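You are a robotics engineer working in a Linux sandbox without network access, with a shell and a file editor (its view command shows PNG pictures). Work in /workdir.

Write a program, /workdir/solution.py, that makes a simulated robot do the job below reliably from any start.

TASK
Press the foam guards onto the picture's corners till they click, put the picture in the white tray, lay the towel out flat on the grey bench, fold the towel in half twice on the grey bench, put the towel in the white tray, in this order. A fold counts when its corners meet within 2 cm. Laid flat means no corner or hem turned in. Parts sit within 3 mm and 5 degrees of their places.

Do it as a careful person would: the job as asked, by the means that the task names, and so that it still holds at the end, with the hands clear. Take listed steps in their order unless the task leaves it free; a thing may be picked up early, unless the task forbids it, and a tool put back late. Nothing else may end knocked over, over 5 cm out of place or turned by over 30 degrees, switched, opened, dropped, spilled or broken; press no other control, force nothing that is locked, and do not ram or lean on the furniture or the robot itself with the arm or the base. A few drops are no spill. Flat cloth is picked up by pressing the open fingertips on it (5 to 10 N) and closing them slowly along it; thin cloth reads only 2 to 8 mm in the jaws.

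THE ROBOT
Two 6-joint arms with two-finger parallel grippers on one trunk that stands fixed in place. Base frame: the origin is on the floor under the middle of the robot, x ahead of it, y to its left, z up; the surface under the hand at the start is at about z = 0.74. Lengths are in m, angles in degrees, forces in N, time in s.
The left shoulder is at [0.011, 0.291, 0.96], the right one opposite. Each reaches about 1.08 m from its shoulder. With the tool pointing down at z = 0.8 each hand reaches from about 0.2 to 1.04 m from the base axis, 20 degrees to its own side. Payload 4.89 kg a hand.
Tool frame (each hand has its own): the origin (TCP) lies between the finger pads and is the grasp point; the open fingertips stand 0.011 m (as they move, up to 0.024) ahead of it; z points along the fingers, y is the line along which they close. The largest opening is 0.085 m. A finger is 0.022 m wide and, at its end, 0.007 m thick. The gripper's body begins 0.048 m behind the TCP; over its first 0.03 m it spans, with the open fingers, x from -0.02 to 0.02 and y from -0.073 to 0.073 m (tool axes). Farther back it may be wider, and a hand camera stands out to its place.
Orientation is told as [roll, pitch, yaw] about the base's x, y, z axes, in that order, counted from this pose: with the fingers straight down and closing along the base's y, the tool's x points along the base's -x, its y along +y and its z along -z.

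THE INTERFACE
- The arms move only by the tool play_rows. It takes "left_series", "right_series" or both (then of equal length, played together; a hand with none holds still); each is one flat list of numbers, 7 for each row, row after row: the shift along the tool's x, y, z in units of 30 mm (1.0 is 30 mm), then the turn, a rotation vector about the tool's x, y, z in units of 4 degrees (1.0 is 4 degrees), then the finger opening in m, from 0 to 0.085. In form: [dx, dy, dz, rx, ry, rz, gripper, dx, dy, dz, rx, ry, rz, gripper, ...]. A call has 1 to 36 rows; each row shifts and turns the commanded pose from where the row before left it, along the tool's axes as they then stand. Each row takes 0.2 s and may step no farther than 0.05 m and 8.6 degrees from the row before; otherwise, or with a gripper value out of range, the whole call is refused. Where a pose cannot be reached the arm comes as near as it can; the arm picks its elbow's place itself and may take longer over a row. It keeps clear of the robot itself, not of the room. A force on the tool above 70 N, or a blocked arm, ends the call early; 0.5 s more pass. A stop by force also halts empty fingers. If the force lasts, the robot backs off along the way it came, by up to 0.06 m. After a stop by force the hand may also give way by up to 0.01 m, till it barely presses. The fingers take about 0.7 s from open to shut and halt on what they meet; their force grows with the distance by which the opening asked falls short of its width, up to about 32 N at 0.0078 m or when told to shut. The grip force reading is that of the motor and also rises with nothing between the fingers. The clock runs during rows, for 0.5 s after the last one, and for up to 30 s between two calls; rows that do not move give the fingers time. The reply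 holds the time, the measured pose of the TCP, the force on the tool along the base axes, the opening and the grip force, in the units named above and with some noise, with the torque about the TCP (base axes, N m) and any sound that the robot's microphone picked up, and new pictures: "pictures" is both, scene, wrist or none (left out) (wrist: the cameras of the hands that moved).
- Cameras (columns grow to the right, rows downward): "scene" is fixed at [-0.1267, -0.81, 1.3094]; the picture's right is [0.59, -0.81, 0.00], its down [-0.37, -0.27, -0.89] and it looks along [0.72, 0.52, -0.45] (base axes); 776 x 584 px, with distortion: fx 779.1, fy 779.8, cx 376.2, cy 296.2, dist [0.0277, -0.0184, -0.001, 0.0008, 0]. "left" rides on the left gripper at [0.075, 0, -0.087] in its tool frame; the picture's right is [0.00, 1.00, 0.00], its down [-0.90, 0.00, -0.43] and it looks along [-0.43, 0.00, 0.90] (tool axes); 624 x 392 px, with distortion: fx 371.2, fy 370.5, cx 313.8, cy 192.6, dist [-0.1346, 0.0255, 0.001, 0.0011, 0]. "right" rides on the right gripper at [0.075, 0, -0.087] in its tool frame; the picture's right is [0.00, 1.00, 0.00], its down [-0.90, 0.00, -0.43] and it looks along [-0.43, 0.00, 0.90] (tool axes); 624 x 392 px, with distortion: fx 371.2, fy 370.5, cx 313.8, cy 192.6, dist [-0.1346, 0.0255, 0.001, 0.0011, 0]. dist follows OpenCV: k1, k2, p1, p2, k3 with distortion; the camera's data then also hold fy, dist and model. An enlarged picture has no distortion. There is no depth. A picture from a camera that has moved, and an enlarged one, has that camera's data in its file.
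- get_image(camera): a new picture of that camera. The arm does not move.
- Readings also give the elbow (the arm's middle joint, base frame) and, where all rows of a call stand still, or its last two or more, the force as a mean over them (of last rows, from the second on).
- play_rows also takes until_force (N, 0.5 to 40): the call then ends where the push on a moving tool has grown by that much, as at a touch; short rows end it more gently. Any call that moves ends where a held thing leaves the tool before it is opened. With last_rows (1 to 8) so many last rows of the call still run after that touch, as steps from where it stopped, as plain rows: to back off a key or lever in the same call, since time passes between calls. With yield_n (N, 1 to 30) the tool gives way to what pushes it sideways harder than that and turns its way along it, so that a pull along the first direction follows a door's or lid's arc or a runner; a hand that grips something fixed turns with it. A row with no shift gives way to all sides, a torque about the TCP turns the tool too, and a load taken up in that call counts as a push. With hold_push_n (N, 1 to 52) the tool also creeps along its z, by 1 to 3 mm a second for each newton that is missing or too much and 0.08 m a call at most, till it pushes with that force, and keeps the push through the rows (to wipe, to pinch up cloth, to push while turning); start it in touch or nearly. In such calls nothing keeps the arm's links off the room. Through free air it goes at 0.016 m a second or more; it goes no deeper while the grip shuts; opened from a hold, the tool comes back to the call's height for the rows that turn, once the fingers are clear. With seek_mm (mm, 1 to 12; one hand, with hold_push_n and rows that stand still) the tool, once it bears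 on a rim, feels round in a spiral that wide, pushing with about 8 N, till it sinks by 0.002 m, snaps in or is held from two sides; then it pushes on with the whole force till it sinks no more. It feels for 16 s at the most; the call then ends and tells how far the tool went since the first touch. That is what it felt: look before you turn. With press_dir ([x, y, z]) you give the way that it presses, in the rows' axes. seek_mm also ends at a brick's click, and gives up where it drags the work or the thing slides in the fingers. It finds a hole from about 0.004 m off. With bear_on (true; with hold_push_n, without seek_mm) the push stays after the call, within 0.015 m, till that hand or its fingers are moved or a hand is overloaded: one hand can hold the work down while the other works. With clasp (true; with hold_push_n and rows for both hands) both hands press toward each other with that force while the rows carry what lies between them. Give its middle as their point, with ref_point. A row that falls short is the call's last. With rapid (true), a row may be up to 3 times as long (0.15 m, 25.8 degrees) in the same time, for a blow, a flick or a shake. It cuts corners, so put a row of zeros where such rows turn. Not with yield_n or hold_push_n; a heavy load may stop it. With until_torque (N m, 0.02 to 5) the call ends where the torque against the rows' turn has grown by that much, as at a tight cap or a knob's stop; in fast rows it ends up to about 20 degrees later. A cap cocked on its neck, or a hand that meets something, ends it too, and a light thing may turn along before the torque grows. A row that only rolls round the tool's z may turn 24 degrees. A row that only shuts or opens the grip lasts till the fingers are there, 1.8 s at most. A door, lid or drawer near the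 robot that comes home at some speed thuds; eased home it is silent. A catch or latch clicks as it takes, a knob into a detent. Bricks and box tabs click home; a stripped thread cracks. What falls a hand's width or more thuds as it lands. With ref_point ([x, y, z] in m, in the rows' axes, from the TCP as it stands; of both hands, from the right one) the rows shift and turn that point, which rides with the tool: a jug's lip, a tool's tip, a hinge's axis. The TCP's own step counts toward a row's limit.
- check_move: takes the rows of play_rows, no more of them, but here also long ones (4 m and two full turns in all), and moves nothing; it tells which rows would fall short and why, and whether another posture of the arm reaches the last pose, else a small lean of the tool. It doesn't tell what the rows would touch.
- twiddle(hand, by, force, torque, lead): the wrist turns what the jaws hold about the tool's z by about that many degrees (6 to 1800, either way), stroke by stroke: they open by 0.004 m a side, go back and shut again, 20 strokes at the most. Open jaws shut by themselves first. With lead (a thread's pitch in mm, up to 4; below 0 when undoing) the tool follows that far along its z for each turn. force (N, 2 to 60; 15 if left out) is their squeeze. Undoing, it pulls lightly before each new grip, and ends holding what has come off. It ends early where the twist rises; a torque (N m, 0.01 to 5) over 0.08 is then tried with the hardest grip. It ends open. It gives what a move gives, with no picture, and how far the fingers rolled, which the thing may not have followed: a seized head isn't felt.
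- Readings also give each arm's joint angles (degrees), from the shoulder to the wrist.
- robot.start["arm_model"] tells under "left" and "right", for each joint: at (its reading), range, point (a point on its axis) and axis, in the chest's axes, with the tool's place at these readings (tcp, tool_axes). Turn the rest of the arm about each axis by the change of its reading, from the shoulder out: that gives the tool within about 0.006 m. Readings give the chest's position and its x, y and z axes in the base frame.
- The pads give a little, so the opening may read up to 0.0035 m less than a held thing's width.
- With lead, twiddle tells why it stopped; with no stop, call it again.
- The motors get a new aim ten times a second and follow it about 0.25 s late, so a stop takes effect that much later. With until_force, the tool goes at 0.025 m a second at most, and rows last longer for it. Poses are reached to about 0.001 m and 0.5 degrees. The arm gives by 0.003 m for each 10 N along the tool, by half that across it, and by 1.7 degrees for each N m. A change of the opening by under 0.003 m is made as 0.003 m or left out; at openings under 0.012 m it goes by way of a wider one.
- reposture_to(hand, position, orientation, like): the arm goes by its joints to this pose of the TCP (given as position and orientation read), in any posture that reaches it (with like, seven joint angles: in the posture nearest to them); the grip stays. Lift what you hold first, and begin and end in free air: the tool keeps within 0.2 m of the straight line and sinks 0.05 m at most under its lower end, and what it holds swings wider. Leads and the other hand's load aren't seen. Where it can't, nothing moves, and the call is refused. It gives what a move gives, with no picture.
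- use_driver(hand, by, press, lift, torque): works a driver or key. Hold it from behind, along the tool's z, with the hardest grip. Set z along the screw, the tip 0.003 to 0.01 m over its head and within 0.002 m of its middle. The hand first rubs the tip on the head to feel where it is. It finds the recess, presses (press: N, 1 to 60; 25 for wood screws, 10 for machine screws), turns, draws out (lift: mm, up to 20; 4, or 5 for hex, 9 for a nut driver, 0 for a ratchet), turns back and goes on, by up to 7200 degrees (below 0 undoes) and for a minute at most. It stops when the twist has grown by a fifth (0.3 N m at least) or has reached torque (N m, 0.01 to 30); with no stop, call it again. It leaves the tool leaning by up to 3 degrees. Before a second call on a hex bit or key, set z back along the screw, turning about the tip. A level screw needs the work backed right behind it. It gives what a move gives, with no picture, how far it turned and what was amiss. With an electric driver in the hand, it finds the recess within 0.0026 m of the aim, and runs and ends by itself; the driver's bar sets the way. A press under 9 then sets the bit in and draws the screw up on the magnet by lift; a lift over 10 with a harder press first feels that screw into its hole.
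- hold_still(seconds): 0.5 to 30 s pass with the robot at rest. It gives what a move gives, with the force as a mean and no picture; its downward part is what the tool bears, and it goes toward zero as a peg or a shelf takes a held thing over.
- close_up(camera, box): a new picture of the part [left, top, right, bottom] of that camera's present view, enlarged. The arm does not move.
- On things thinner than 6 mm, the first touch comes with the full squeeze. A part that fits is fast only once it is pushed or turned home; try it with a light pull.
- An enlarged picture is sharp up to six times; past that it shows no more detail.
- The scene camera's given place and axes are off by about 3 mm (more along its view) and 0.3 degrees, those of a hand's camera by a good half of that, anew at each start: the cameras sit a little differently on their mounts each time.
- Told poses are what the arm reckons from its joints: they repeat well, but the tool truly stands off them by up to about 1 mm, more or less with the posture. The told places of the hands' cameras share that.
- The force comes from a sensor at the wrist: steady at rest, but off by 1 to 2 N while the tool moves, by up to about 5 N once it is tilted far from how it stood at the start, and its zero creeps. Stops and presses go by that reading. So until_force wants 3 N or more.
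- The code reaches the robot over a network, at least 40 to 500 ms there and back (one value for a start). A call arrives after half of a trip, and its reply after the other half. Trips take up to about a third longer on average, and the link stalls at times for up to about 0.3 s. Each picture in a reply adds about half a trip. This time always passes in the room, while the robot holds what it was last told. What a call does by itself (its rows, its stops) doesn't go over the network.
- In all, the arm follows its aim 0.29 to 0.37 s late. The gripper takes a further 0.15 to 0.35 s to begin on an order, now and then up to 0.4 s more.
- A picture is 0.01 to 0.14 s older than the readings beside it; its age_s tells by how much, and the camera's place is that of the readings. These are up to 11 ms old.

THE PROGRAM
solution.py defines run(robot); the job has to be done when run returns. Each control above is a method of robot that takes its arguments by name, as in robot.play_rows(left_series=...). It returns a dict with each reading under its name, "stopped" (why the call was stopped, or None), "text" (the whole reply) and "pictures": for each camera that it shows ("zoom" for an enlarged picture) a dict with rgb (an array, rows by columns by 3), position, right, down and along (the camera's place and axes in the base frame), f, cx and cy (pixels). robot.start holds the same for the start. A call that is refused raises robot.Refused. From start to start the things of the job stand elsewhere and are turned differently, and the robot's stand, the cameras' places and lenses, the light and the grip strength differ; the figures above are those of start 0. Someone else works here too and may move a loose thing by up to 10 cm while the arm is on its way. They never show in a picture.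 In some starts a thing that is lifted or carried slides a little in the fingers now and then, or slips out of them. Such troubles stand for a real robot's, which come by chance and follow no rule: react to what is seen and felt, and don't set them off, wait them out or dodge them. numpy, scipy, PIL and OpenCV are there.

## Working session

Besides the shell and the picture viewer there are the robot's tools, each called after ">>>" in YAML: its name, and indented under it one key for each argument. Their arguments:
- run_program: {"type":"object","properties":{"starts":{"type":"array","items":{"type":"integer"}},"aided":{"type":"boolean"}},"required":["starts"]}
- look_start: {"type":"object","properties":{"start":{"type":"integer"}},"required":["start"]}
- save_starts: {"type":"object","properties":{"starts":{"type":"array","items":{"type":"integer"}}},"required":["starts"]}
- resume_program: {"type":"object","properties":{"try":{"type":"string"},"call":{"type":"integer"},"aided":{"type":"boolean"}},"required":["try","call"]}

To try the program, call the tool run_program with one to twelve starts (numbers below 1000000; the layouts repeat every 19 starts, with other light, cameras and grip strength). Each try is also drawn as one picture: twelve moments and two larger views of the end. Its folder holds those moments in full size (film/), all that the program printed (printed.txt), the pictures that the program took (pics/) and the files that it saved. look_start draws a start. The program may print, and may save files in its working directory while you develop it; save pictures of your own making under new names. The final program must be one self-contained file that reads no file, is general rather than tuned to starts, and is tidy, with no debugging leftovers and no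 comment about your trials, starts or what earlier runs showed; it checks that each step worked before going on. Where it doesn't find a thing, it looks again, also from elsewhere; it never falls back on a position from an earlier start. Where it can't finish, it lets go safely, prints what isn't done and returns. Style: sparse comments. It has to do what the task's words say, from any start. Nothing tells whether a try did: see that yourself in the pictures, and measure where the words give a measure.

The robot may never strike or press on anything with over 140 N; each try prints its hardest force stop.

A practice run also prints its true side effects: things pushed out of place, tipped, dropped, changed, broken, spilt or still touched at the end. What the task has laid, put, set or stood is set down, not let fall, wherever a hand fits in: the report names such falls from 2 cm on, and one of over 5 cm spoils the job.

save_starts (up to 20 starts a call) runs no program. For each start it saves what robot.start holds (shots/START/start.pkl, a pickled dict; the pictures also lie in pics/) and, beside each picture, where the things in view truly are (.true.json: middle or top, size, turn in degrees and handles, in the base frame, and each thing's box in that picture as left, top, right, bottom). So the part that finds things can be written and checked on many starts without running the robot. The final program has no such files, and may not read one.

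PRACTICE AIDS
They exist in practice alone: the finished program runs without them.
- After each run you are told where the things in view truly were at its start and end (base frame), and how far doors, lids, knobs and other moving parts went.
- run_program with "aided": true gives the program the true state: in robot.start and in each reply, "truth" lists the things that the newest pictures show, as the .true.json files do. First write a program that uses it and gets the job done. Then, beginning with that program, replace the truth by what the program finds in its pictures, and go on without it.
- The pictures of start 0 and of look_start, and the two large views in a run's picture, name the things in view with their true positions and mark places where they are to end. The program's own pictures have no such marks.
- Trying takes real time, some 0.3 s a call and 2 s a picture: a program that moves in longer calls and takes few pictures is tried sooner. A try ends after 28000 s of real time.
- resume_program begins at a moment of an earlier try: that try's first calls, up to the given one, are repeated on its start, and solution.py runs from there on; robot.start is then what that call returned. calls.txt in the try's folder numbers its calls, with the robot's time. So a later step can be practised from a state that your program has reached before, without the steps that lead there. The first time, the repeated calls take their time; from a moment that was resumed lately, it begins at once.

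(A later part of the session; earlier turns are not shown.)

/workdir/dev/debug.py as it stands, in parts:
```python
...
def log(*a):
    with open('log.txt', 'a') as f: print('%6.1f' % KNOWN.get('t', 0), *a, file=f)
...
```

>>> run_program:
  starts: [0,1,2,4,5,6,7,8,10,11,17,18]
  aided: true

```text
start 0: the program ran to its end; ended at 507 s after 156 calls; force stops 0; side effects: none; picture: runs/046_start0/film.png
truly, at the start (base frame, m): corner guard middle [0.6, 0.221, 0.763], turned -164.0 degrees; corner guard middle [0.622, 0.148, 0.763], turned -164.0 degrees; corner guard middle [0.504, 0.193, 0.763], turned -164.0 degrees; corner guard middle [0.526, 0.12, 0.763], turned -164.0 degrees; picture middle [0.61, 0.011, 0.764], turned -164.0 degrees; white tray top [0.565, -0.541, 0.744], turned -94.0 degrees; towel middle [0.634, -0.219, 0.759], its own corners [[0.586, -0.234, 0.743], [0.639, -0.338, 0.743], [0.727, -0.087, 0.744], [0.532, -0.11, 0.743]], 31% lying open; grey bench top [0.77, -0.22, 0.74], turned -90.0 degrees; white tray middle [0.565, -0.541, 0.767], turned -94.0 degrees; picture board middle [0.588, 0.086, 0.749], turned -164.0 degrees
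truly, at the end (base frame, m): corner guard middle [0.629, -0.59, 0.763], turned 87.0 degrees; corner guard middle [0.496, -0.582, 0.763], turned -4.0 degrees; picture middle [0.565, -0.539, 0.754], turned 176.0 degrees; white tray top [0.565, -0.541, 0.744], turned -94.0 degrees; towel middle [0.554, -0.527, 0.779], its own corners [[0.46, -0.46, 0.761], [0.459, -0.469, 0.793], [0.467, -0.456, 0.788], [0.459, -0.459, 0.778]], 25% lying open; grey bench top [0.77, -0.22, 0.74], turned -90.0 degrees; white tray middle [0.565, -0.541, 0.767], turned -94.0 degrees

start 1: the program ran to its end; ended at 643 s after 195 calls; force stops 0; side effects: none; picture: runs/046_start1/film.png
truly, at the start (base frame, m): corner guard middle [0.479, 0.187, 0.763], turned -125.0 degrees; corner guard middle [0.542, 0.143, 0.763], turned -125.0 degrees; corner guard middle [0.422, 0.105, 0.763], turned -125.0 degrees; corner guard middle [0.484, 0.061, 0.763], turned -125.0 degrees; picture middle [0.618, 0.029, 0.764], turned -125.0 degrees; white tray top [0.524, -0.553, 0.744], turned -101.0 degrees; towel middle [0.505, -0.153, 0.761], its own corners [[0.462, -0.181, 0.743], [0.546, -0.265, 0.744], [0.542, -0.044, 0.766], [0.358, -0.145, 0.745]], 30% lying open; grey bench top [0.72, -0.22, 0.74], turned -90.0 degrees; picture board middle [0.554, 0.074, 0.749], turned -125.0 degrees; white tray middle [0.524, -0.553, 0.767], turned -101.0 degrees
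truly, at the end (base frame, m): corner guard middle [0.6, -0.519, 0.763], turned 170.0 degrees; corner guard middle [0.468, -0.494, 0.763], turned -100.0 degrees; corner guard middle [0.451, -0.586, 0.763], turned -11.0 degrees; picture middle [0.525, -0.553, 0.754], turned 169.0 degrees; white tray top [0.524, -0.553, 0.744], turned -101.0 degrees; towel middle [0.537, -0.569, 0.78], its own corners [[0.614, -0.659, 0.771], [0.634, -0.642, 0.782], [0.618, -0.653, 0.784], [0.616, -0.654, 0.779]], 25% lying open; grey bench top [0.72, -0.22, 0.74], turned -90.0 degrees; white tray middle [0.524, -0.553, 0.767], turned -101.0 degrees
FAIL the board is not back in its place

start 2: the program ran to its end; ended at 471 s after 145 calls; force stops 0; side effects: none; picture: runs/046_start2/film.png
truly, at the start (base frame, m): corner guard middle [0.655, 0.179, 0.763], turned 177.0 degrees; corner guard middle [0.651, 0.103, 0.763], turned 177.0 degrees; corner guard middle [0.555, 0.184, 0.763], turned 177.0 degrees; corner guard middle [0.551, 0.108, 0.763], turned 177.0 degrees; picture middle [0.595, -0.022, 0.764], turned 177.0 degrees; white tray top [0.458, -0.547, 0.744], turned -91.0 degrees; towel middle [0.43, -0.212, 0.763], its own corners [[0.391, -0.238, 0.743], [0.492, -0.301, 0.743], [0.443, -0.078, 0.743], [0.292, -0.238, 0.743]], 25% lying open; grey bench top [0.67, -0.27, 0.74], turned -90.0 degrees; picture board middle [0.599, 0.056, 0.749], turned 177.0 degrees; white tray middle [0.458, -0.547, 0.767], turned -91.0 degrees
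truly, at the end (base frame, m): corner guard middle [0.527, -0.502, 0.763], turned 179.0 degrees; corner guard middle [0.393, -0.499, 0.763], turned -91.0 degrees; corner guard middle [0.392, -0.593, 0.763], turned -1.0 degrees; picture middle [0.459, -0.547, 0.754], turned 179.0 degrees; white tray top [0.458, -0.547, 0.744], turned -91.0 degrees; towel middle [0.467, -0.566, 0.782], its own corners [[0.552, -0.635, 0.791], [0.548, -0.638, 0.784], [0.549, -0.624, 0.775], [0.562, -0.618, 0.784]], 25% lying open; grey bench top [0.67, -0.27, 0.74], turned -90.0 degrees; white tray middle [0.458, -0.547, 0.767], turned -91.0 degrees

start 4: the program ran to its end; ended at 804 s after 233 calls; force stops 0; side effects: none; picture: runs/046_start4/film.png
truly, at the start (base frame, m): corner guard middle [0.615, 0.127, 0.763], turned 158.0 degrees; corner guard middle [0.587, 0.057, 0.763], turned 158.0 degrees; corner guard middle [0.522, 0.164, 0.763], turned 158.0 degrees; corner guard middle [0.494, 0.094, 0.763], turned 158.0 degrees; picture middle [0.493, -0.043, 0.764], turned 158.0 degrees; white tray top [0.462, -0.509, 0.744], turned -82.0 degrees; towel middle [0.474, -0.196, 0.767], its own corners [[0.445, -0.234, 0.743], [0.557, -0.266, 0.743], [0.457, -0.049, 0.764], [0.359, -0.257, 0.743]], 26% lying open; grey bench top [0.67, -0.27, 0.74], turned -90.0 degrees; picture board middle [0.522, 0.029, 0.749], turned 158.0 degrees; white tray middle [0.462, -0.509, 0.767], turned -82.0 degrees
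truly, at the end (base frame, m): corner guard middle [0.406, -0.563, 0.763], turned 7.0 degrees; corner guard middle [0.393, -0.47, 0.763], turned -82.0 degrees; corner guard middle [0.538, -0.545, 0.763], turned 98.0 degrees; corner guard middle [0.525, -0.453, 0.762], turned -172.0 degrees; picture middle [0.465, -0.508, 0.754], turned 8.0 degrees; white tray top [0.462, -0.509, 0.744], turned -82.0 degrees; towel middle [0.482, -0.526, 0.78], its own corners [[0.582, -0.574, 0.769], [0.593, -0.543, 0.789], [0.596, -0.564, 0.77], [0.589, -0.566, 0.769]], 25% lying open; grey bench top [0.67, -0.27, 0.74], turned -90.0 degrees; white tray middle [0.462, -0.509, 0.767], turned -82.0 degrees

start 5: the program ran to its end; ended at 531 s after 145 calls; force stops 0; side effects: none; picture: runs/046_start5/film.png
truly, at the start (base frame, m): corner guard middle [0.463, 0.211, 0.763], turned -170.0 degrees; corner guard middle [0.476, 0.136, 0.763], turned -170.0 degrees; corner guard middle [0.365, 0.193, 0.763], turned -170.0 degrees; corner guard middle [0.378, 0.118, 0.763], turned -170.0 degrees; picture middle [0.45, 0.001, 0.764], turned -170.0 degrees; towel middle [0.518, -0.137, 0.764], its own corners [[0.483, -0.169, 0.743], [0.591, -0.216, 0.743], [0.51, 0.013, 0.776], [0.382, -0.175, 0.743]], 26% lying open; grey bench top [0.67, -0.17, 0.74], turned -90.0 degrees; picture board middle [0.436, 0.078, 0.749], turned -170.0 degrees; white tray middle [0.474, -0.424, 0.767], turned -111.0 degrees; orange t-shirt middle [0.671, -0.77, 0.772], its own corners (two of the hem, then the upper outer ends) [[0.586, -0.785, 0.742], [0.663, -0.767, 0.741], [0.719, -0.869, 0.741], [0.614, -0.696, 0.741]], the middle of its top edge [0.761, -0.798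, 0.742], 20% lying open
truly, at the end (base frame, m): corner guard middle [0.555, -0.408, 0.763], turned 159.0 degrees; corner guard middle [0.43, -0.36, 0.763], turned -111.0 degrees; corner guard middle [0.396, -0.447, 0.763], turned -21.0 degrees; picture middle [0.475, -0.427, 0.754], turned 159.0 degrees; white tray top [0.474, -0.424, 0.744], turned -111.0 degrees; towel middle [0.482, -0.452, 0.782], its own corners [[0.542, -0.527, 0.796], [0.541, -0.531, 0.784], [0.532, -0.543, 0.776], [0.559, -0.52, 0.777]], 24% lying open; grey bench top [0.67, -0.17, 0.74], turned -90.0 degrees; white tray middle [0.474, -0.424, 0.767], turned -111.0 degrees

start 6: the program ran to its end; ended at 745 s after 214 calls; force stops 0; side effects: none; picture: runs/046_start6/film.png
truly, at the start (base frame, m): corner guard middle [0.568, 0.107, 0.763], turned -18.0 degrees; corner guard middle [0.591, 0.18, 0.763], turned -18.0 degrees; corner guard middle [0.663, 0.077, 0.763], turned -18.0 degrees; corner guard middle [0.687, 0.149, 0.763], turned -18.0 degrees; picture middle [0.678, 0.286, 0.764], turned -18.0 degrees; white tray top [0.483, -0.477, 0.744], turned -90.0 degrees; towel middle [0.454, -0.053, 0.762], its own corners [[0.417, -0.078, 0.743], [0.511, -0.146, 0.743], [0.489, 0.087, 0.743], [0.315, -0.033, 0.743]], 26% lying open; grey bench top [0.72, -0.12, 0.74], turned -90.0 degrees; picture board middle [0.654, 0.212, 0.749], turned -18.0 degrees; white tray middle [0.483, -0.477, 0.767], turned -90.0 degrees
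truly, at the end (base frame, m): corner guard middle [0.415, -0.427, 0.763], turned -89.0 degrees; corner guard middle [0.415, -0.52, 0.763], turned 0.0 degrees; picture middle [0.482, -0.473, 0.754], turned -180.0 degrees; white tray top [0.483, -0.477, 0.744], turned -90.0 degrees; towel middle [0.489, -0.488, 0.78], its own corners [[0.581, -0.56, 0.774], [0.604, -0.52, 0.78], [0.594, -0.542, 0.783], [0.589, -0.548, 0.779]], 25% lying open; grey bench top [0.72, -0.12, 0.74], turned -90.0 degrees; white tray middle [0.483, -0.477, 0.767], turned -90.0 degrees

start 7: the program ran to its end; ended at 454 s after 134 calls; force stops 0; side effects: none; picture: runs/046_start7/film.png
truly, at the start (base frame, m): corner guard middle [0.521, 0.194, 0.763], turned -106.0 degrees; corner guard middle [0.595, 0.173, 0.763], turned -106.0 degrees; corner guard middle [0.494, 0.098, 0.763], turned -106.0 degrees; corner guard middle [0.568, 0.077, 0.763], turned -106.0 degrees; picture middle [0.704, 0.091, 0.764], turned -106.0 degrees; white tray top [0.545, -0.604, 0.744], turned -88.0 degrees; towel middle [0.658, -0.221, 0.759], its own corners [[0.612, -0.237, 0.743], [0.668, -0.339, 0.743], [0.76, -0.088, 0.743], [0.531, -0.131, 0.744]], 32% lying open; grey bench top [0.77, -0.27, 0.74], turned -90.0 degrees; picture board middle [0.629, 0.112, 0.749], turned -106.0 degrees; white tray middle [0.545, -0.604, 0.767], turned -88.0 degrees
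truly, at the end (base frame, m): corner guard middle [0.479, -0.647, 0.763], turned 2.0 degrees; white tray top [0.545, -0.604, 0.744], turned -88.0 degrees; towel middle [0.531, -0.59, 0.781], its own corners [[0.434, -0.523, 0.785], [0.436, -0.532, 0.774], [0.425, -0.541, 0.763], [0.422, -0.541, 0.79]], 25% lying open; white tray middle [0.545, -0.604, 0.767], turned -88.0 degrees

start 8: the program ran to its end; ended at 660 s after 189 calls; force stops 0; side effects: none; picture: runs/046_start8/film.png
truly, at the start (base frame, m): corner guard middle [0.711, 0.086, 0.763], turned 131.0 degrees; corner guard middle [0.654, 0.036, 0.763], turned 131.0 degrees; corner guard middle [0.646, 0.162, 0.763], turned 131.0 degrees; corner guard middle [0.588, 0.112, 0.763], turned 131.0 degrees; picture middle [0.525, -0.01, 0.764], turned 131.0 degrees; white tray top [0.509, -0.529, 0.744], turned -103.0 degrees; towel middle [0.597, -0.197, 0.761], its own corners [[0.548, -0.203, 0.743], [0.6, -0.307, 0.743], [0.689, -0.072, 0.744], [0.486, -0.114, 0.769]], 27% lying open; grey bench top [0.72, -0.27, 0.74], turned -90.0 degrees; picture board middle [0.584, 0.041, 0.749], turned 131.0 degrees; white tray middle [0.509, -0.529, 0.767], turned -103.0 degrees
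truly, at the end (base frame, m): corner guard middle [0.436, -0.564, 0.763], turned -13.0 degrees; corner guard middle [0.458, -0.474, 0.762], turned -104.0 degrees; corner guard middle [0.588, -0.504, 0.763], turned 166.0 degrees; picture middle [0.512, -0.534, 0.754], turned -13.0 degrees; white tray top [0.509, -0.529, 0.744], turned -103.0 degrees; towel middle [0.524, -0.559, 0.781], its own corners [[0.612, -0.619, 0.803], [0.603, -0.613, 0.776], [0.604, -0.637, 0.788], [0.606, -0.634, 0.795]], 23% lying open; grey bench top [0.72, -0.27, 0.74], turned -90.0 degrees; white tray middle [0.509, -0.529, 0.767], turned -103.0 degrees

start 10: the program ran to its end; ended at 877 s after 254 calls; force stops 0; side effects: none; picture: runs/046_start10/film.png
truly, at the start (base frame, m): corner guard middle [0.558, 0.075, 0.763], turned -56.0 degrees; corner guard middle [0.621, 0.118, 0.763], turned -56.0 degrees; corner guard middle [0.614, -0.007, 0.763], turned -56.0 degrees; corner guard middle [0.677, 0.035, 0.763], turned -56.0 degrees; picture middle [0.755, 0.149, 0.764], turned -56.0 degrees; white tray top [0.541, -0.507, 0.744], turned -82.0 degrees; towel middle [0.55, -0.166, 0.763], its own corners [[0.511, -0.186, 0.743], [0.604, -0.258, 0.743], [0.573, -0.034, 0.753], [0.416, -0.162, 0.743]], 23% lying open; grey bench top [0.77, -0.22, 0.74], turned -90.0 degrees; picture board middle [0.69, 0.105, 0.749], turned -56.0 degrees; white tray middle [0.541, -0.507, 0.767], turned -82.0 degrees
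truly, at the end (base frame, m): corner guard middle [0.604, -0.452, 0.763], turned -172.0 degrees; corner guard middle [0.472, -0.47, 0.762], turned -82.0 degrees; corner guard middle [0.484, -0.563, 0.762], turned 8.0 degrees; picture middle [0.544, -0.508, 0.754], turned -172.0 degrees; white tray top [0.542, -0.507, 0.744], turned -82.0 degrees; towel middle [0.565, -0.518, 0.779], its own corners [[0.664, -0.569, 0.749], [0.679, -0.539, 0.77], [0.669, -0.559, 0.771], [0.667, -0.565, 0.764]], 25% lying open; grey bench top [0.77, -0.22, 0.74], turned -90.0 degrees; white tray middle [0.542, -0.507, 0.767], turned -82.0 degrees

start 11: the program ran to its end; ended at 606 s after 193 calls; force stops 0; side effects: none; picture: runs/046_start11/film.png
truly, at the start (base frame, m): corner guard middle [0.498, 0.147, 0.763], turned 157.0 degrees; corner guard middle [0.468, 0.077, 0.763], turned 157.0 degrees; corner guard middle [0.406, 0.186, 0.763], turned 157.0 degrees; corner guard middle [0.376, 0.116, 0.763], turned 157.0 degrees; picture middle [0.373, -0.022, 0.764], turned 157.0 degrees; white tray top [0.384, -0.571, 0.744], turned -85.0 degrees; towel middle [0.403, -0.203, 0.762], its own corners [[0.361, -0.231, 0.743], [0.444, -0.314, 0.745], [0.453, -0.077, 0.761], [0.258, -0.195, 0.744]], 29% lying open; grey bench top [0.62, -0.22, 0.74], turned -90.0 degrees; white tray middle [0.384, -0.571, 0.767], turned -85.0 degrees; picture board middle [0.403, 0.05, 0.749], turned 157.0 degrees
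truly, at the end (base frame, m): corner guard middle [0.325, -0.623, 0.763], turned 5.0 degrees; corner guard middle [0.316, -0.53, 0.763], turned -85.0 degrees; corner guard middle [0.449, -0.517, 0.763], turned -174.0 degrees; picture middle [0.387, -0.57, 0.754], turned 6.0 degrees; white tray top [0.384, -0.571, 0.744], turned -85.0 degrees; towel middle [0.405, -0.582, 0.782], its own corners [[0.501, -0.637, 0.786], [0.495, -0.648, 0.776], [0.488, -0.654, 0.774], [0.514, -0.627, 0.786]], 25% lying open; grey bench top [0.62, -0.22, 0.74], turned -90.0 degrees; white tray middle [0.384, -0.571, 0.767], turned -85.0 degrees
A guard does not seem to sit on its corner.
FAIL the board is not back in its place

start 17: the program ran to its end; ended at 683 s after 186 calls; force stops 0; side effects: none; picture: runs/046_start17/film.png
truly, at the start (base frame, m): corner guard middle [0.446, 0.277, 0.763], turned -109.0 degrees; corner guard middle [0.518, 0.252, 0.763], turned -109.0 degrees; corner guard middle [0.414, 0.183, 0.763], turned -109.0 degrees; corner guard middle [0.486, 0.158, 0.763], turned -109.0 degrees; picture middle [0.623, 0.163, 0.764], turned -109.0 degrees; white tray top [0.389, -0.459, 0.744], turned -99.0 degrees; towel middle [0.48, -0.1, 0.762], its own corners [[0.441, -0.124, 0.743], [0.53, -0.2, 0.743], [0.506, 0.046, 0.744], [0.349, -0.087, 0.743]], 27% lying open; grey bench top [0.62, -0.17, 0.74], turned -90.0 degrees; picture board middle [0.549, 0.189, 0.749], turned -109.0 degrees; white tray middle [0.389, -0.459, 0.767], turned -99.0 degrees
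truly, at the end (base frame, m): corner guard middle [0.464, -0.425, 0.763], turned 171.0 degrees; corner guard middle [0.332, -0.404, 0.763], turned -99.0 degrees; corner guard middle [0.318, -0.496, 0.763], turned -9.0 degrees; picture middle [0.391, -0.461, 0.754], turned 171.0 degrees; white tray top [0.389, -0.459, 0.744], turned -99.0 degrees; towel middle [0.398, -0.479, 0.78], its own corners [[0.493, -0.538, 0.781], [0.492, -0.545, 0.773], [0.509, -0.524, 0.757], [0.51, -0.516, 0.788]], 24% lying open; grey bench top [0.62, -0.17, 0.74], turned -90.0 degrees; white tray middle [0.389, -0.459, 0.767], turned -99.0 degrees; orange t-shirt middle [0.621, -0.771, 0.772], its own corners (two of the hem, then the upper outer ends) [[0.536, -0.785, 0.742], [0.613, -0.767, 0.741], [0.669, -0.869, 0.741], [0.564, -0.697, 0.741]], the middle of its top edge [0.711, -0.799, 0.742], 20% lying open

start 18: the program ran to its end; ended at 523 s after 160 calls; force stops 0; side effects: none; picture: runs/046_start18/film.png
truly, at the start (base frame, m): corner guard middle [0.636, 0.098, 0.763], turned 104.0 degrees; corner guard middle [0.562, 0.081, 0.763], turned 104.0 degrees; corner guard middle [0.612, 0.196, 0.763], turned 104.0 degrees; corner guard middle [0.538, 0.178, 0.763], turned 104.0 degrees; picture middle [0.426, 0.099, 0.764], turned 104.0 degrees; towel middle [0.421, -0.141, 0.761], its own corners [[0.386, -0.165, 0.743], [0.475, -0.241, 0.743], [0.456, -0.01, 0.743], [0.281, -0.102, 0.743]], 26% lying open; grey bench top [0.67, -0.22, 0.74], turned -90.0 degrees; picture board middle [0.502, 0.117, 0.749], turned 104.0 degrees; white tray middle [0.473, -0.54, 0.767], turned -87.0 degrees; orange t-shirt middle [0.671, -0.82, 0.772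], its own corners (two of the hem, then the upper outer ends) [[0.586, -0.835, 0.742], [0.663, -0.817, 0.741], [0.719, -0.919, 0.741], [0.614, -0.746, 0.741]], the middle of its top edge [0.761, -0.848, 0.742], 20% lying open
truly, at the end (base frame, m): corner guard middle [0.413, -0.592, 0.763], turned 3.0 degrees; corner guard middle [0.408, -0.499, 0.763], turned -88.0 degrees; corner guard middle [0.542, -0.492, 0.763], turned -178.0 degrees; picture middle [0.477, -0.542, 0.754], turned 3.0 degrees; white tray top [0.473, -0.54, 0.744], turned -87.0 degrees; towel middle [0.493, -0.559, 0.781], its own corners [[0.591, -0.62, 0.786], [0.584, -0.618, 0.783], [0.567, -0.638, 0.777], [0.601, -0.603, 0.78]], 25% lying open; grey bench top [0.67, -0.22, 0.74], turned -90.0 degrees; white tray middle [0.473, -0.54, 0.767], turned -87.0 degrees
```

```bash
cd /workdir; for s in 0 1 2 4 5 6 7 8 10 11 17 18; do f=runs/046_start$s/log.txt; echo "== $s lays $(grep -c 'flat?' $f) presses $(grep -c ' press' $f) seeks $(grep -c ' seek' $f) ! $(grep -c '  ! ' $f)"; grep -E "FOLD1|FOLD2|BOXED|FAIL|CRASH" $f | sed 's/STILL.*//; s/seen.*//; s/open.*//' | cut -c8-170; done
```

```text
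== 0 lays 3 presses 4 seeks 3 ! 8
FOLD1 [-3, -14] [-8, 3] 
FOLD2 SPREAD 21 REL [[-1, -15, 4], [-6, 5, -14], [1, 3, -5]] 
BOXED 356 DELTA [[-6, 1], [-1, -10], [-9, -7]] SPREAD 15 REL [[-7, -14, 5], [-7, -4, -27], [-8, -4, -10]] c2 [-106, 77] 
== 1 lays 3 presses 4 seeks 3 ! 8
FOLD1 [-11, -10] [-7, 6] 
FOLD2 SPREAD 9 REL [[-8, -5, 9], [-5, 0, -11], [0, -5, -5]] 
BOXED 528 DELTA [[-5, -9], [8, 7], [2, 6]] SPREAD 26 REL [[-13, -14, -2], [3, 7, -13], [2, 1, -5]] c2 [-111, 79] 
FAIL the board is not back in its place
== 2 lays 2 presses 4 seeks 4 ! 8
FOLD1 [7, -1] [7, 5] 
FOLD2 SPREAD 15 REL [[6, 0, 5], [12, 6, 13], [5, -7, 18]] 
BOXED 178 DELTA [[-7, 14], [-16, 5], [-17, -1]] SPREAD 24 REL [[1, 14, 9], [-3, 11, 16], [-13, -6, 9]] c2 [-94, 74] 
== 4 lays 8 presses 4 seeks 5 ! 9
FOLD1 [2, -14] [-8, 0] 
FOLD2 SPREAD 20 REL [[15, -8, 7], [-4, -1, -10], [3, 1, -5]] 
BOXED 547 DELTA [[-13, -13], [19, 10], [4, 1]] SPREAD 33 REL [[0, -21, 19], [15, 8, -1], [7, 1, -1]] c2 [-120, 74] 
== 5 lays 1 presses 4 seeks 3 ! 7
FOLD1 [5, -9] [10, 10] 
FOLD2 SPREAD 30 REL [[3, -9, 6], [4, -18, 14], [-11, -28, 23]] 
BOXED 519 DELTA [[-7, -5], [-8, 0], [-7, -3]] SPREAD 35 REL [[-4, -14, 8], [-4, -19, 20], [-17, -31, 1]] c2 [-91, 83] 
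== 6 lays 7 presses 4 seeks 4 ! 9
FOLD1 [-12, -9] [-1, 8] 
FOLD2 SPREAD 18 REL [[-4, -11, 8], [-4, 7, -11], [-2, 1, -6]] 
BOXED 541 DELTA [[-4, -12], [16, 12], [7, 5]] SPREAD 46 REL [[-10, -22, -3], [13, 18, -9], [5, 6, -4]] c2 [-110, 69] 
== 7 lays 1 presses 4 seeks 4 ! 8
FOLD1 [4, -6] [8, 3] 
FOLD2 SPREAD 14 REL [[3, -6, 6], [5, 2, 18], [-2, -10, 29]] 
BOXED 362 DELTA [[8, 15], [4, 16], [-1, 10]] SPREAD 22 REL [[11, 9, 11], [10, 18, 22], [-3, 0, 27]] c2 [-118, 62] 
== 8 lays 4 presses 4 seeks 5 ! 9
FOLD1 [-1, 1] [-6, -10] 
FOLD2 SPREAD 9 REL [[-1, 1, -6], [5, -6, 11], [5, 1, 5]] 
BOXED 526 DELTA [[7, -24], [-9, -13], [-6, -4]] SPREAD 24 REL [[7, -23, -12], [-4, -19, 15], [-1, -3, 7]] c2 [-110, 78] 
== 10 lays 9 presses 4 seeks 4 ! 9
FOLD1 [-15, -11] [-5, 4] 
FOLD2 SPREAD 21 REL [[-4, -13, 13], [-5, 8, -12], [-1, 5, -7]] 
BOXED 548 DELTA [[-7, -6], [11, 2], [3, 1]] SPREAD 34 REL [[-13, -18, -1], [6, 9, -22], [3, 6, -7]] c2 [-114, 66] 
== 11 lays 2 presses 4 seeks 3 ! 21
FOLD1 [5, 3] [6, 9] 
FOLD2 SPREAD 8 REL [[5, 3, 5], [8, 1, 13], [3, 1, 23]] 
BOXED 546 DELTA [[-13, -8], [-23, -16], [-33, -24]] SPREAD 37 REL [[-8, -5, 2], [-15, -16, 12], [-29, -24, 12]] c2 [-88, 95] 
FAIL the board is not back in its place
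== 17 lays 3 presses 4 seeks 8 ! 20
FOLD1 [5, -4] [7, 10] 
FOLD2 SPREAD 17 REL [[5, -4, 6], [8, -6, 13], [7, -16, 23]] 
BOXED 531 DELTA [[7, 28], [5, 23], [-6, 8]] SPREAD 34 REL [[14, 23, 16], [14, 16, 24], [0, -8, 31]] c2 [-127, 45] 
== 18 lays 3 presses 4 seeks 3 ! 7
FOLD1 [6, -4] [11, 4] 
FOLD2 SPREAD 14 REL [[1, -4, 5], [-5, -3, 11], [-10, -10, 20]] 
BOXED 543 DELTA [[-19, -15], [-20, -14], [-25, -24]] SPREAD 49 REL [[-18, -19, 6], [-25, -17, 9], [-36, -33, 3]] c2 [-81, 100] 
```

```bash
cd /workdir; cat > /tmp/bx.py <<'E'
import sys,glob,cv2,re,numpy as np,json
run=sys.argv[1]; ims=[]
for d in sorted(glob.glob(f'/workdir/runs/{run}_start*'),key=lambda d:int(d.split('start')[1])):
    L=[l for l in open(d+'/log.txt') if 'BOXED' in l]
    if not L: continue
    t=float(L[0].split()[0]); best=None
    fs=sorted(glob.glob(d+'/pics/*_right.png'))
    im=cv2.imread(fs[-2] if len(sys.argv)<3 else fs[int(sys.argv[2])])[0:330,130:500].copy()
    cv2.putText(im,d.split('start')[1],(4,22),0,0.8,(0,255,255),2); ims.append(im)
ims+=[ims[0]*0]*(-len(ims)%4)
cv2.imwrite('/workdir/pics/m.png',np.vstack([np.hstack(ims[i:i+4]) for i in range(0,len(ims),4)]))
E
python3 /tmp/bx.py 046; grep -hE "scoop|lifted|carried [0-9.]* SPREAD" runs/046_start{0,2,11,17,18}/log.txt | cut -c1-150
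```

```text
 395.1 scoop [(0.0045, 0.7407), (0.0048, 0.7423)]
 415.7 scoop [(0.009, 0.7424), (0.0061, 0.7446)]
 446.2 scoop [(0.0147, 0.7462)]
 449.9 lifted 0.0144
 460.6 carried 0.0141 SPREAD 17 REL [[3, -17, 9], [2, -10, -48], [-5, -3, -30]]
 366.2 scoop [(0.0043, 0.742), (0.0043, 0.7414)]
 387.4 scoop [(0.0068, 0.7444), (0.0065, 0.7435)]
 417.8 scoop [(0.0112, 0.7459)]
 421.5 lifted 0.0104
 432.7 carried 0.0086 SPREAD 36 REL [[-9, 13, 51], [21, 25, 71], [26, 8, 88]]
 439.8 scoop [(0.0043, 0.7414), (0.0043, 0.7419)]
 461.8 scoop [(0.0112, 0.7437), (0.0072, 0.7446)]
 492.8 scoop [(0.0132, 0.7463)]
 496.6 lifted 0.0124
 508.2 carried 0.0103 SPREAD 32 REL [[0, 12, 27], [22, 23, 45], [28, 13, 66]]
 565.2 scoop [(0.0043, 0.7428), (0.0043, 0.7415)]
 587.5 scoop [(0.0092, 0.7444), (0.0064, 0.7449)]
 618.3 scoop [(0.0144, 0.7462)]
 622.2 lifted 0.0132
 633.6 carried 0.0108 SPREAD 42 REL [[-14, 39, 49], [4, 39, 68], [12, 22, 86]]
 409.0 scoop [(0.0045, 0.7411), (0.0045, 0.7415)]
 429.6 scoop [(0.0092, 0.7438), (0.0065, 0.7452)]
 460.3 scoop [(0.0127, 0.7468)]
 464.1 lifted 0.0127
 475.2 carried 0.0107 SPREAD 11 REL [[8, -4, 14], [11, 0, 27], [7, -5, 25]]
```

View /workdir/pics/m.png

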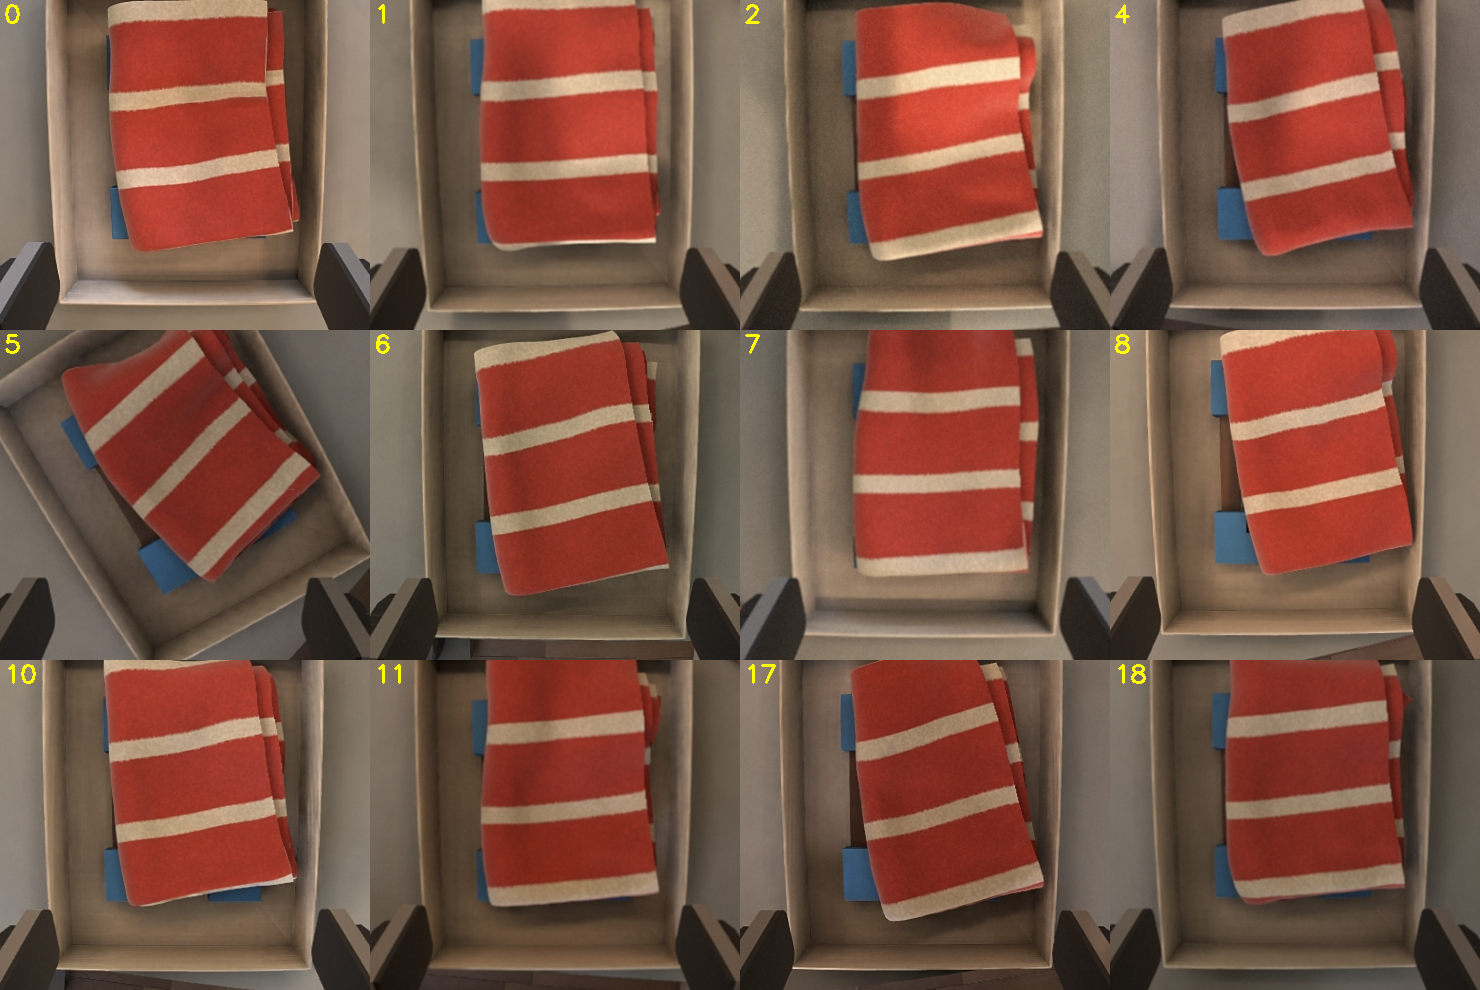

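```bash
cd /workdir; ls; ls dev; wc -l dev/*.py; cat dev/build.sh dev/lab.sh dev/var.sh; cat /tmp/ed.py
```

```text
__pycache__
dev
pics
runs
shots
solution.py
start0
base.py
build.sh
cam.py
cloth.py
data.py
debug.py
e1.py
e10.py
e11.py
e12.py
e13.py
e14.py
e15.py
e16.py
e17.py
e18.py
e19.py
e2.py
e20.py
e21.py
e22.py
e23.py
e24.py
e25.py
e3.py
e4.py
e5.py
e6.py
e7.py
e8.py
e9.py
exp.py
fake.py
kcheck.py
kin.py
lab.py
lab.sh
layouts.py
main.py
mont.py
rig.py
rigid.py
scout.py
see.py
soft.py
things.py
util.py
var.sh
    55 dev/base.py
    39 dev/cam.py
   112 dev/cloth.py
    34 dev/data.py
    46 dev/debug.py
    30 dev/e1.py
    89 dev/e10.py
    30 dev/e11.py
    11 dev/e12.py
    38 dev/e13.py
    35 dev/e14.py
    36 dev/e15.py
    17 dev/e16.py
     5 dev/e17.py
    17 dev/e18.py
    15 dev/e19.py
    19 dev/e2.py
    28 dev/e20.py
    11 dev/e21.py
    38 dev/e22.py
    41 dev/e23.py
    42 dev/e24.py
    15 dev/e25.py
    33 dev/e3.py
     6 dev/e4.py
    35 dev/e5.py
    23 dev/e6.py
    34 dev/e7.py
    44 dev/e8.py
    82 dev/e9.py
    43 dev/exp.py
    33 dev/fake.py
    21 dev/kcheck.py
    56 dev/kin.py
    76 dev/lab.py
    25 dev/layouts.py
    14 dev/main.py
    13 dev/mont.py
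   118 dev/rig.py
   385 dev/rigid.py
    56 dev/scout.py
   187 dev/see.py
   246 dev/soft.py
    78 dev/things.py
    11 dev/util.py
  2422 total
#!/bin/bash
# build.sh [final]
cd /workdir/dev
parts="base kin rig see things cloth scout rigid soft main"
python3 - "$1" $parts <<'P'
import sys,os,re
final=sys.argv[1]=='final'; out=[]
for p in sys.argv[2:]:
    if os.path.exists(p+'.py'): out.append(open(p+'.py').read().strip('\n'))
    if p=='base' and not final: out.append(open('debug.py').read().strip('\n'))
s='\n\n\n'.join(out)+'\n'
if final: s=''.join(l for l in s.splitlines(True) if not l.rstrip().endswith('#D'))
open('/workdir/solution.py','w').write(s)
P
python3 -m py_compile /workdir/solution.py && wc -l /workdir/solution.py
#!/bin/bash
cd /workdir/dev; for p in base debug kin rig see things cloth scout rigid soft $*; do cat $p.py; echo; echo; done > ../solution.py; python3 -m py_compile ../solution.py
#!/bin/bash
cd /workdir; sed -i "s/^V = .*/V = $2/" dev/$1.py; dev/lab.sh e21 $1
def sub(f,a,b,n=1):
    f='/workdir/dev/'+f; s=open(f).read(); assert s.count(a)>=1,(f,a); open(f,'w').write(s.replace(a,b) if n==0 else s.replace(a,b,n))
def cut(f,a,b,new):
    f='/workdir/dev/'+f; s=open(f).read(); i=s.index(a); j=len(s) if b is None else s.index(b,i); open(f,'w').write(s[:i]+new+s[j:])
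```

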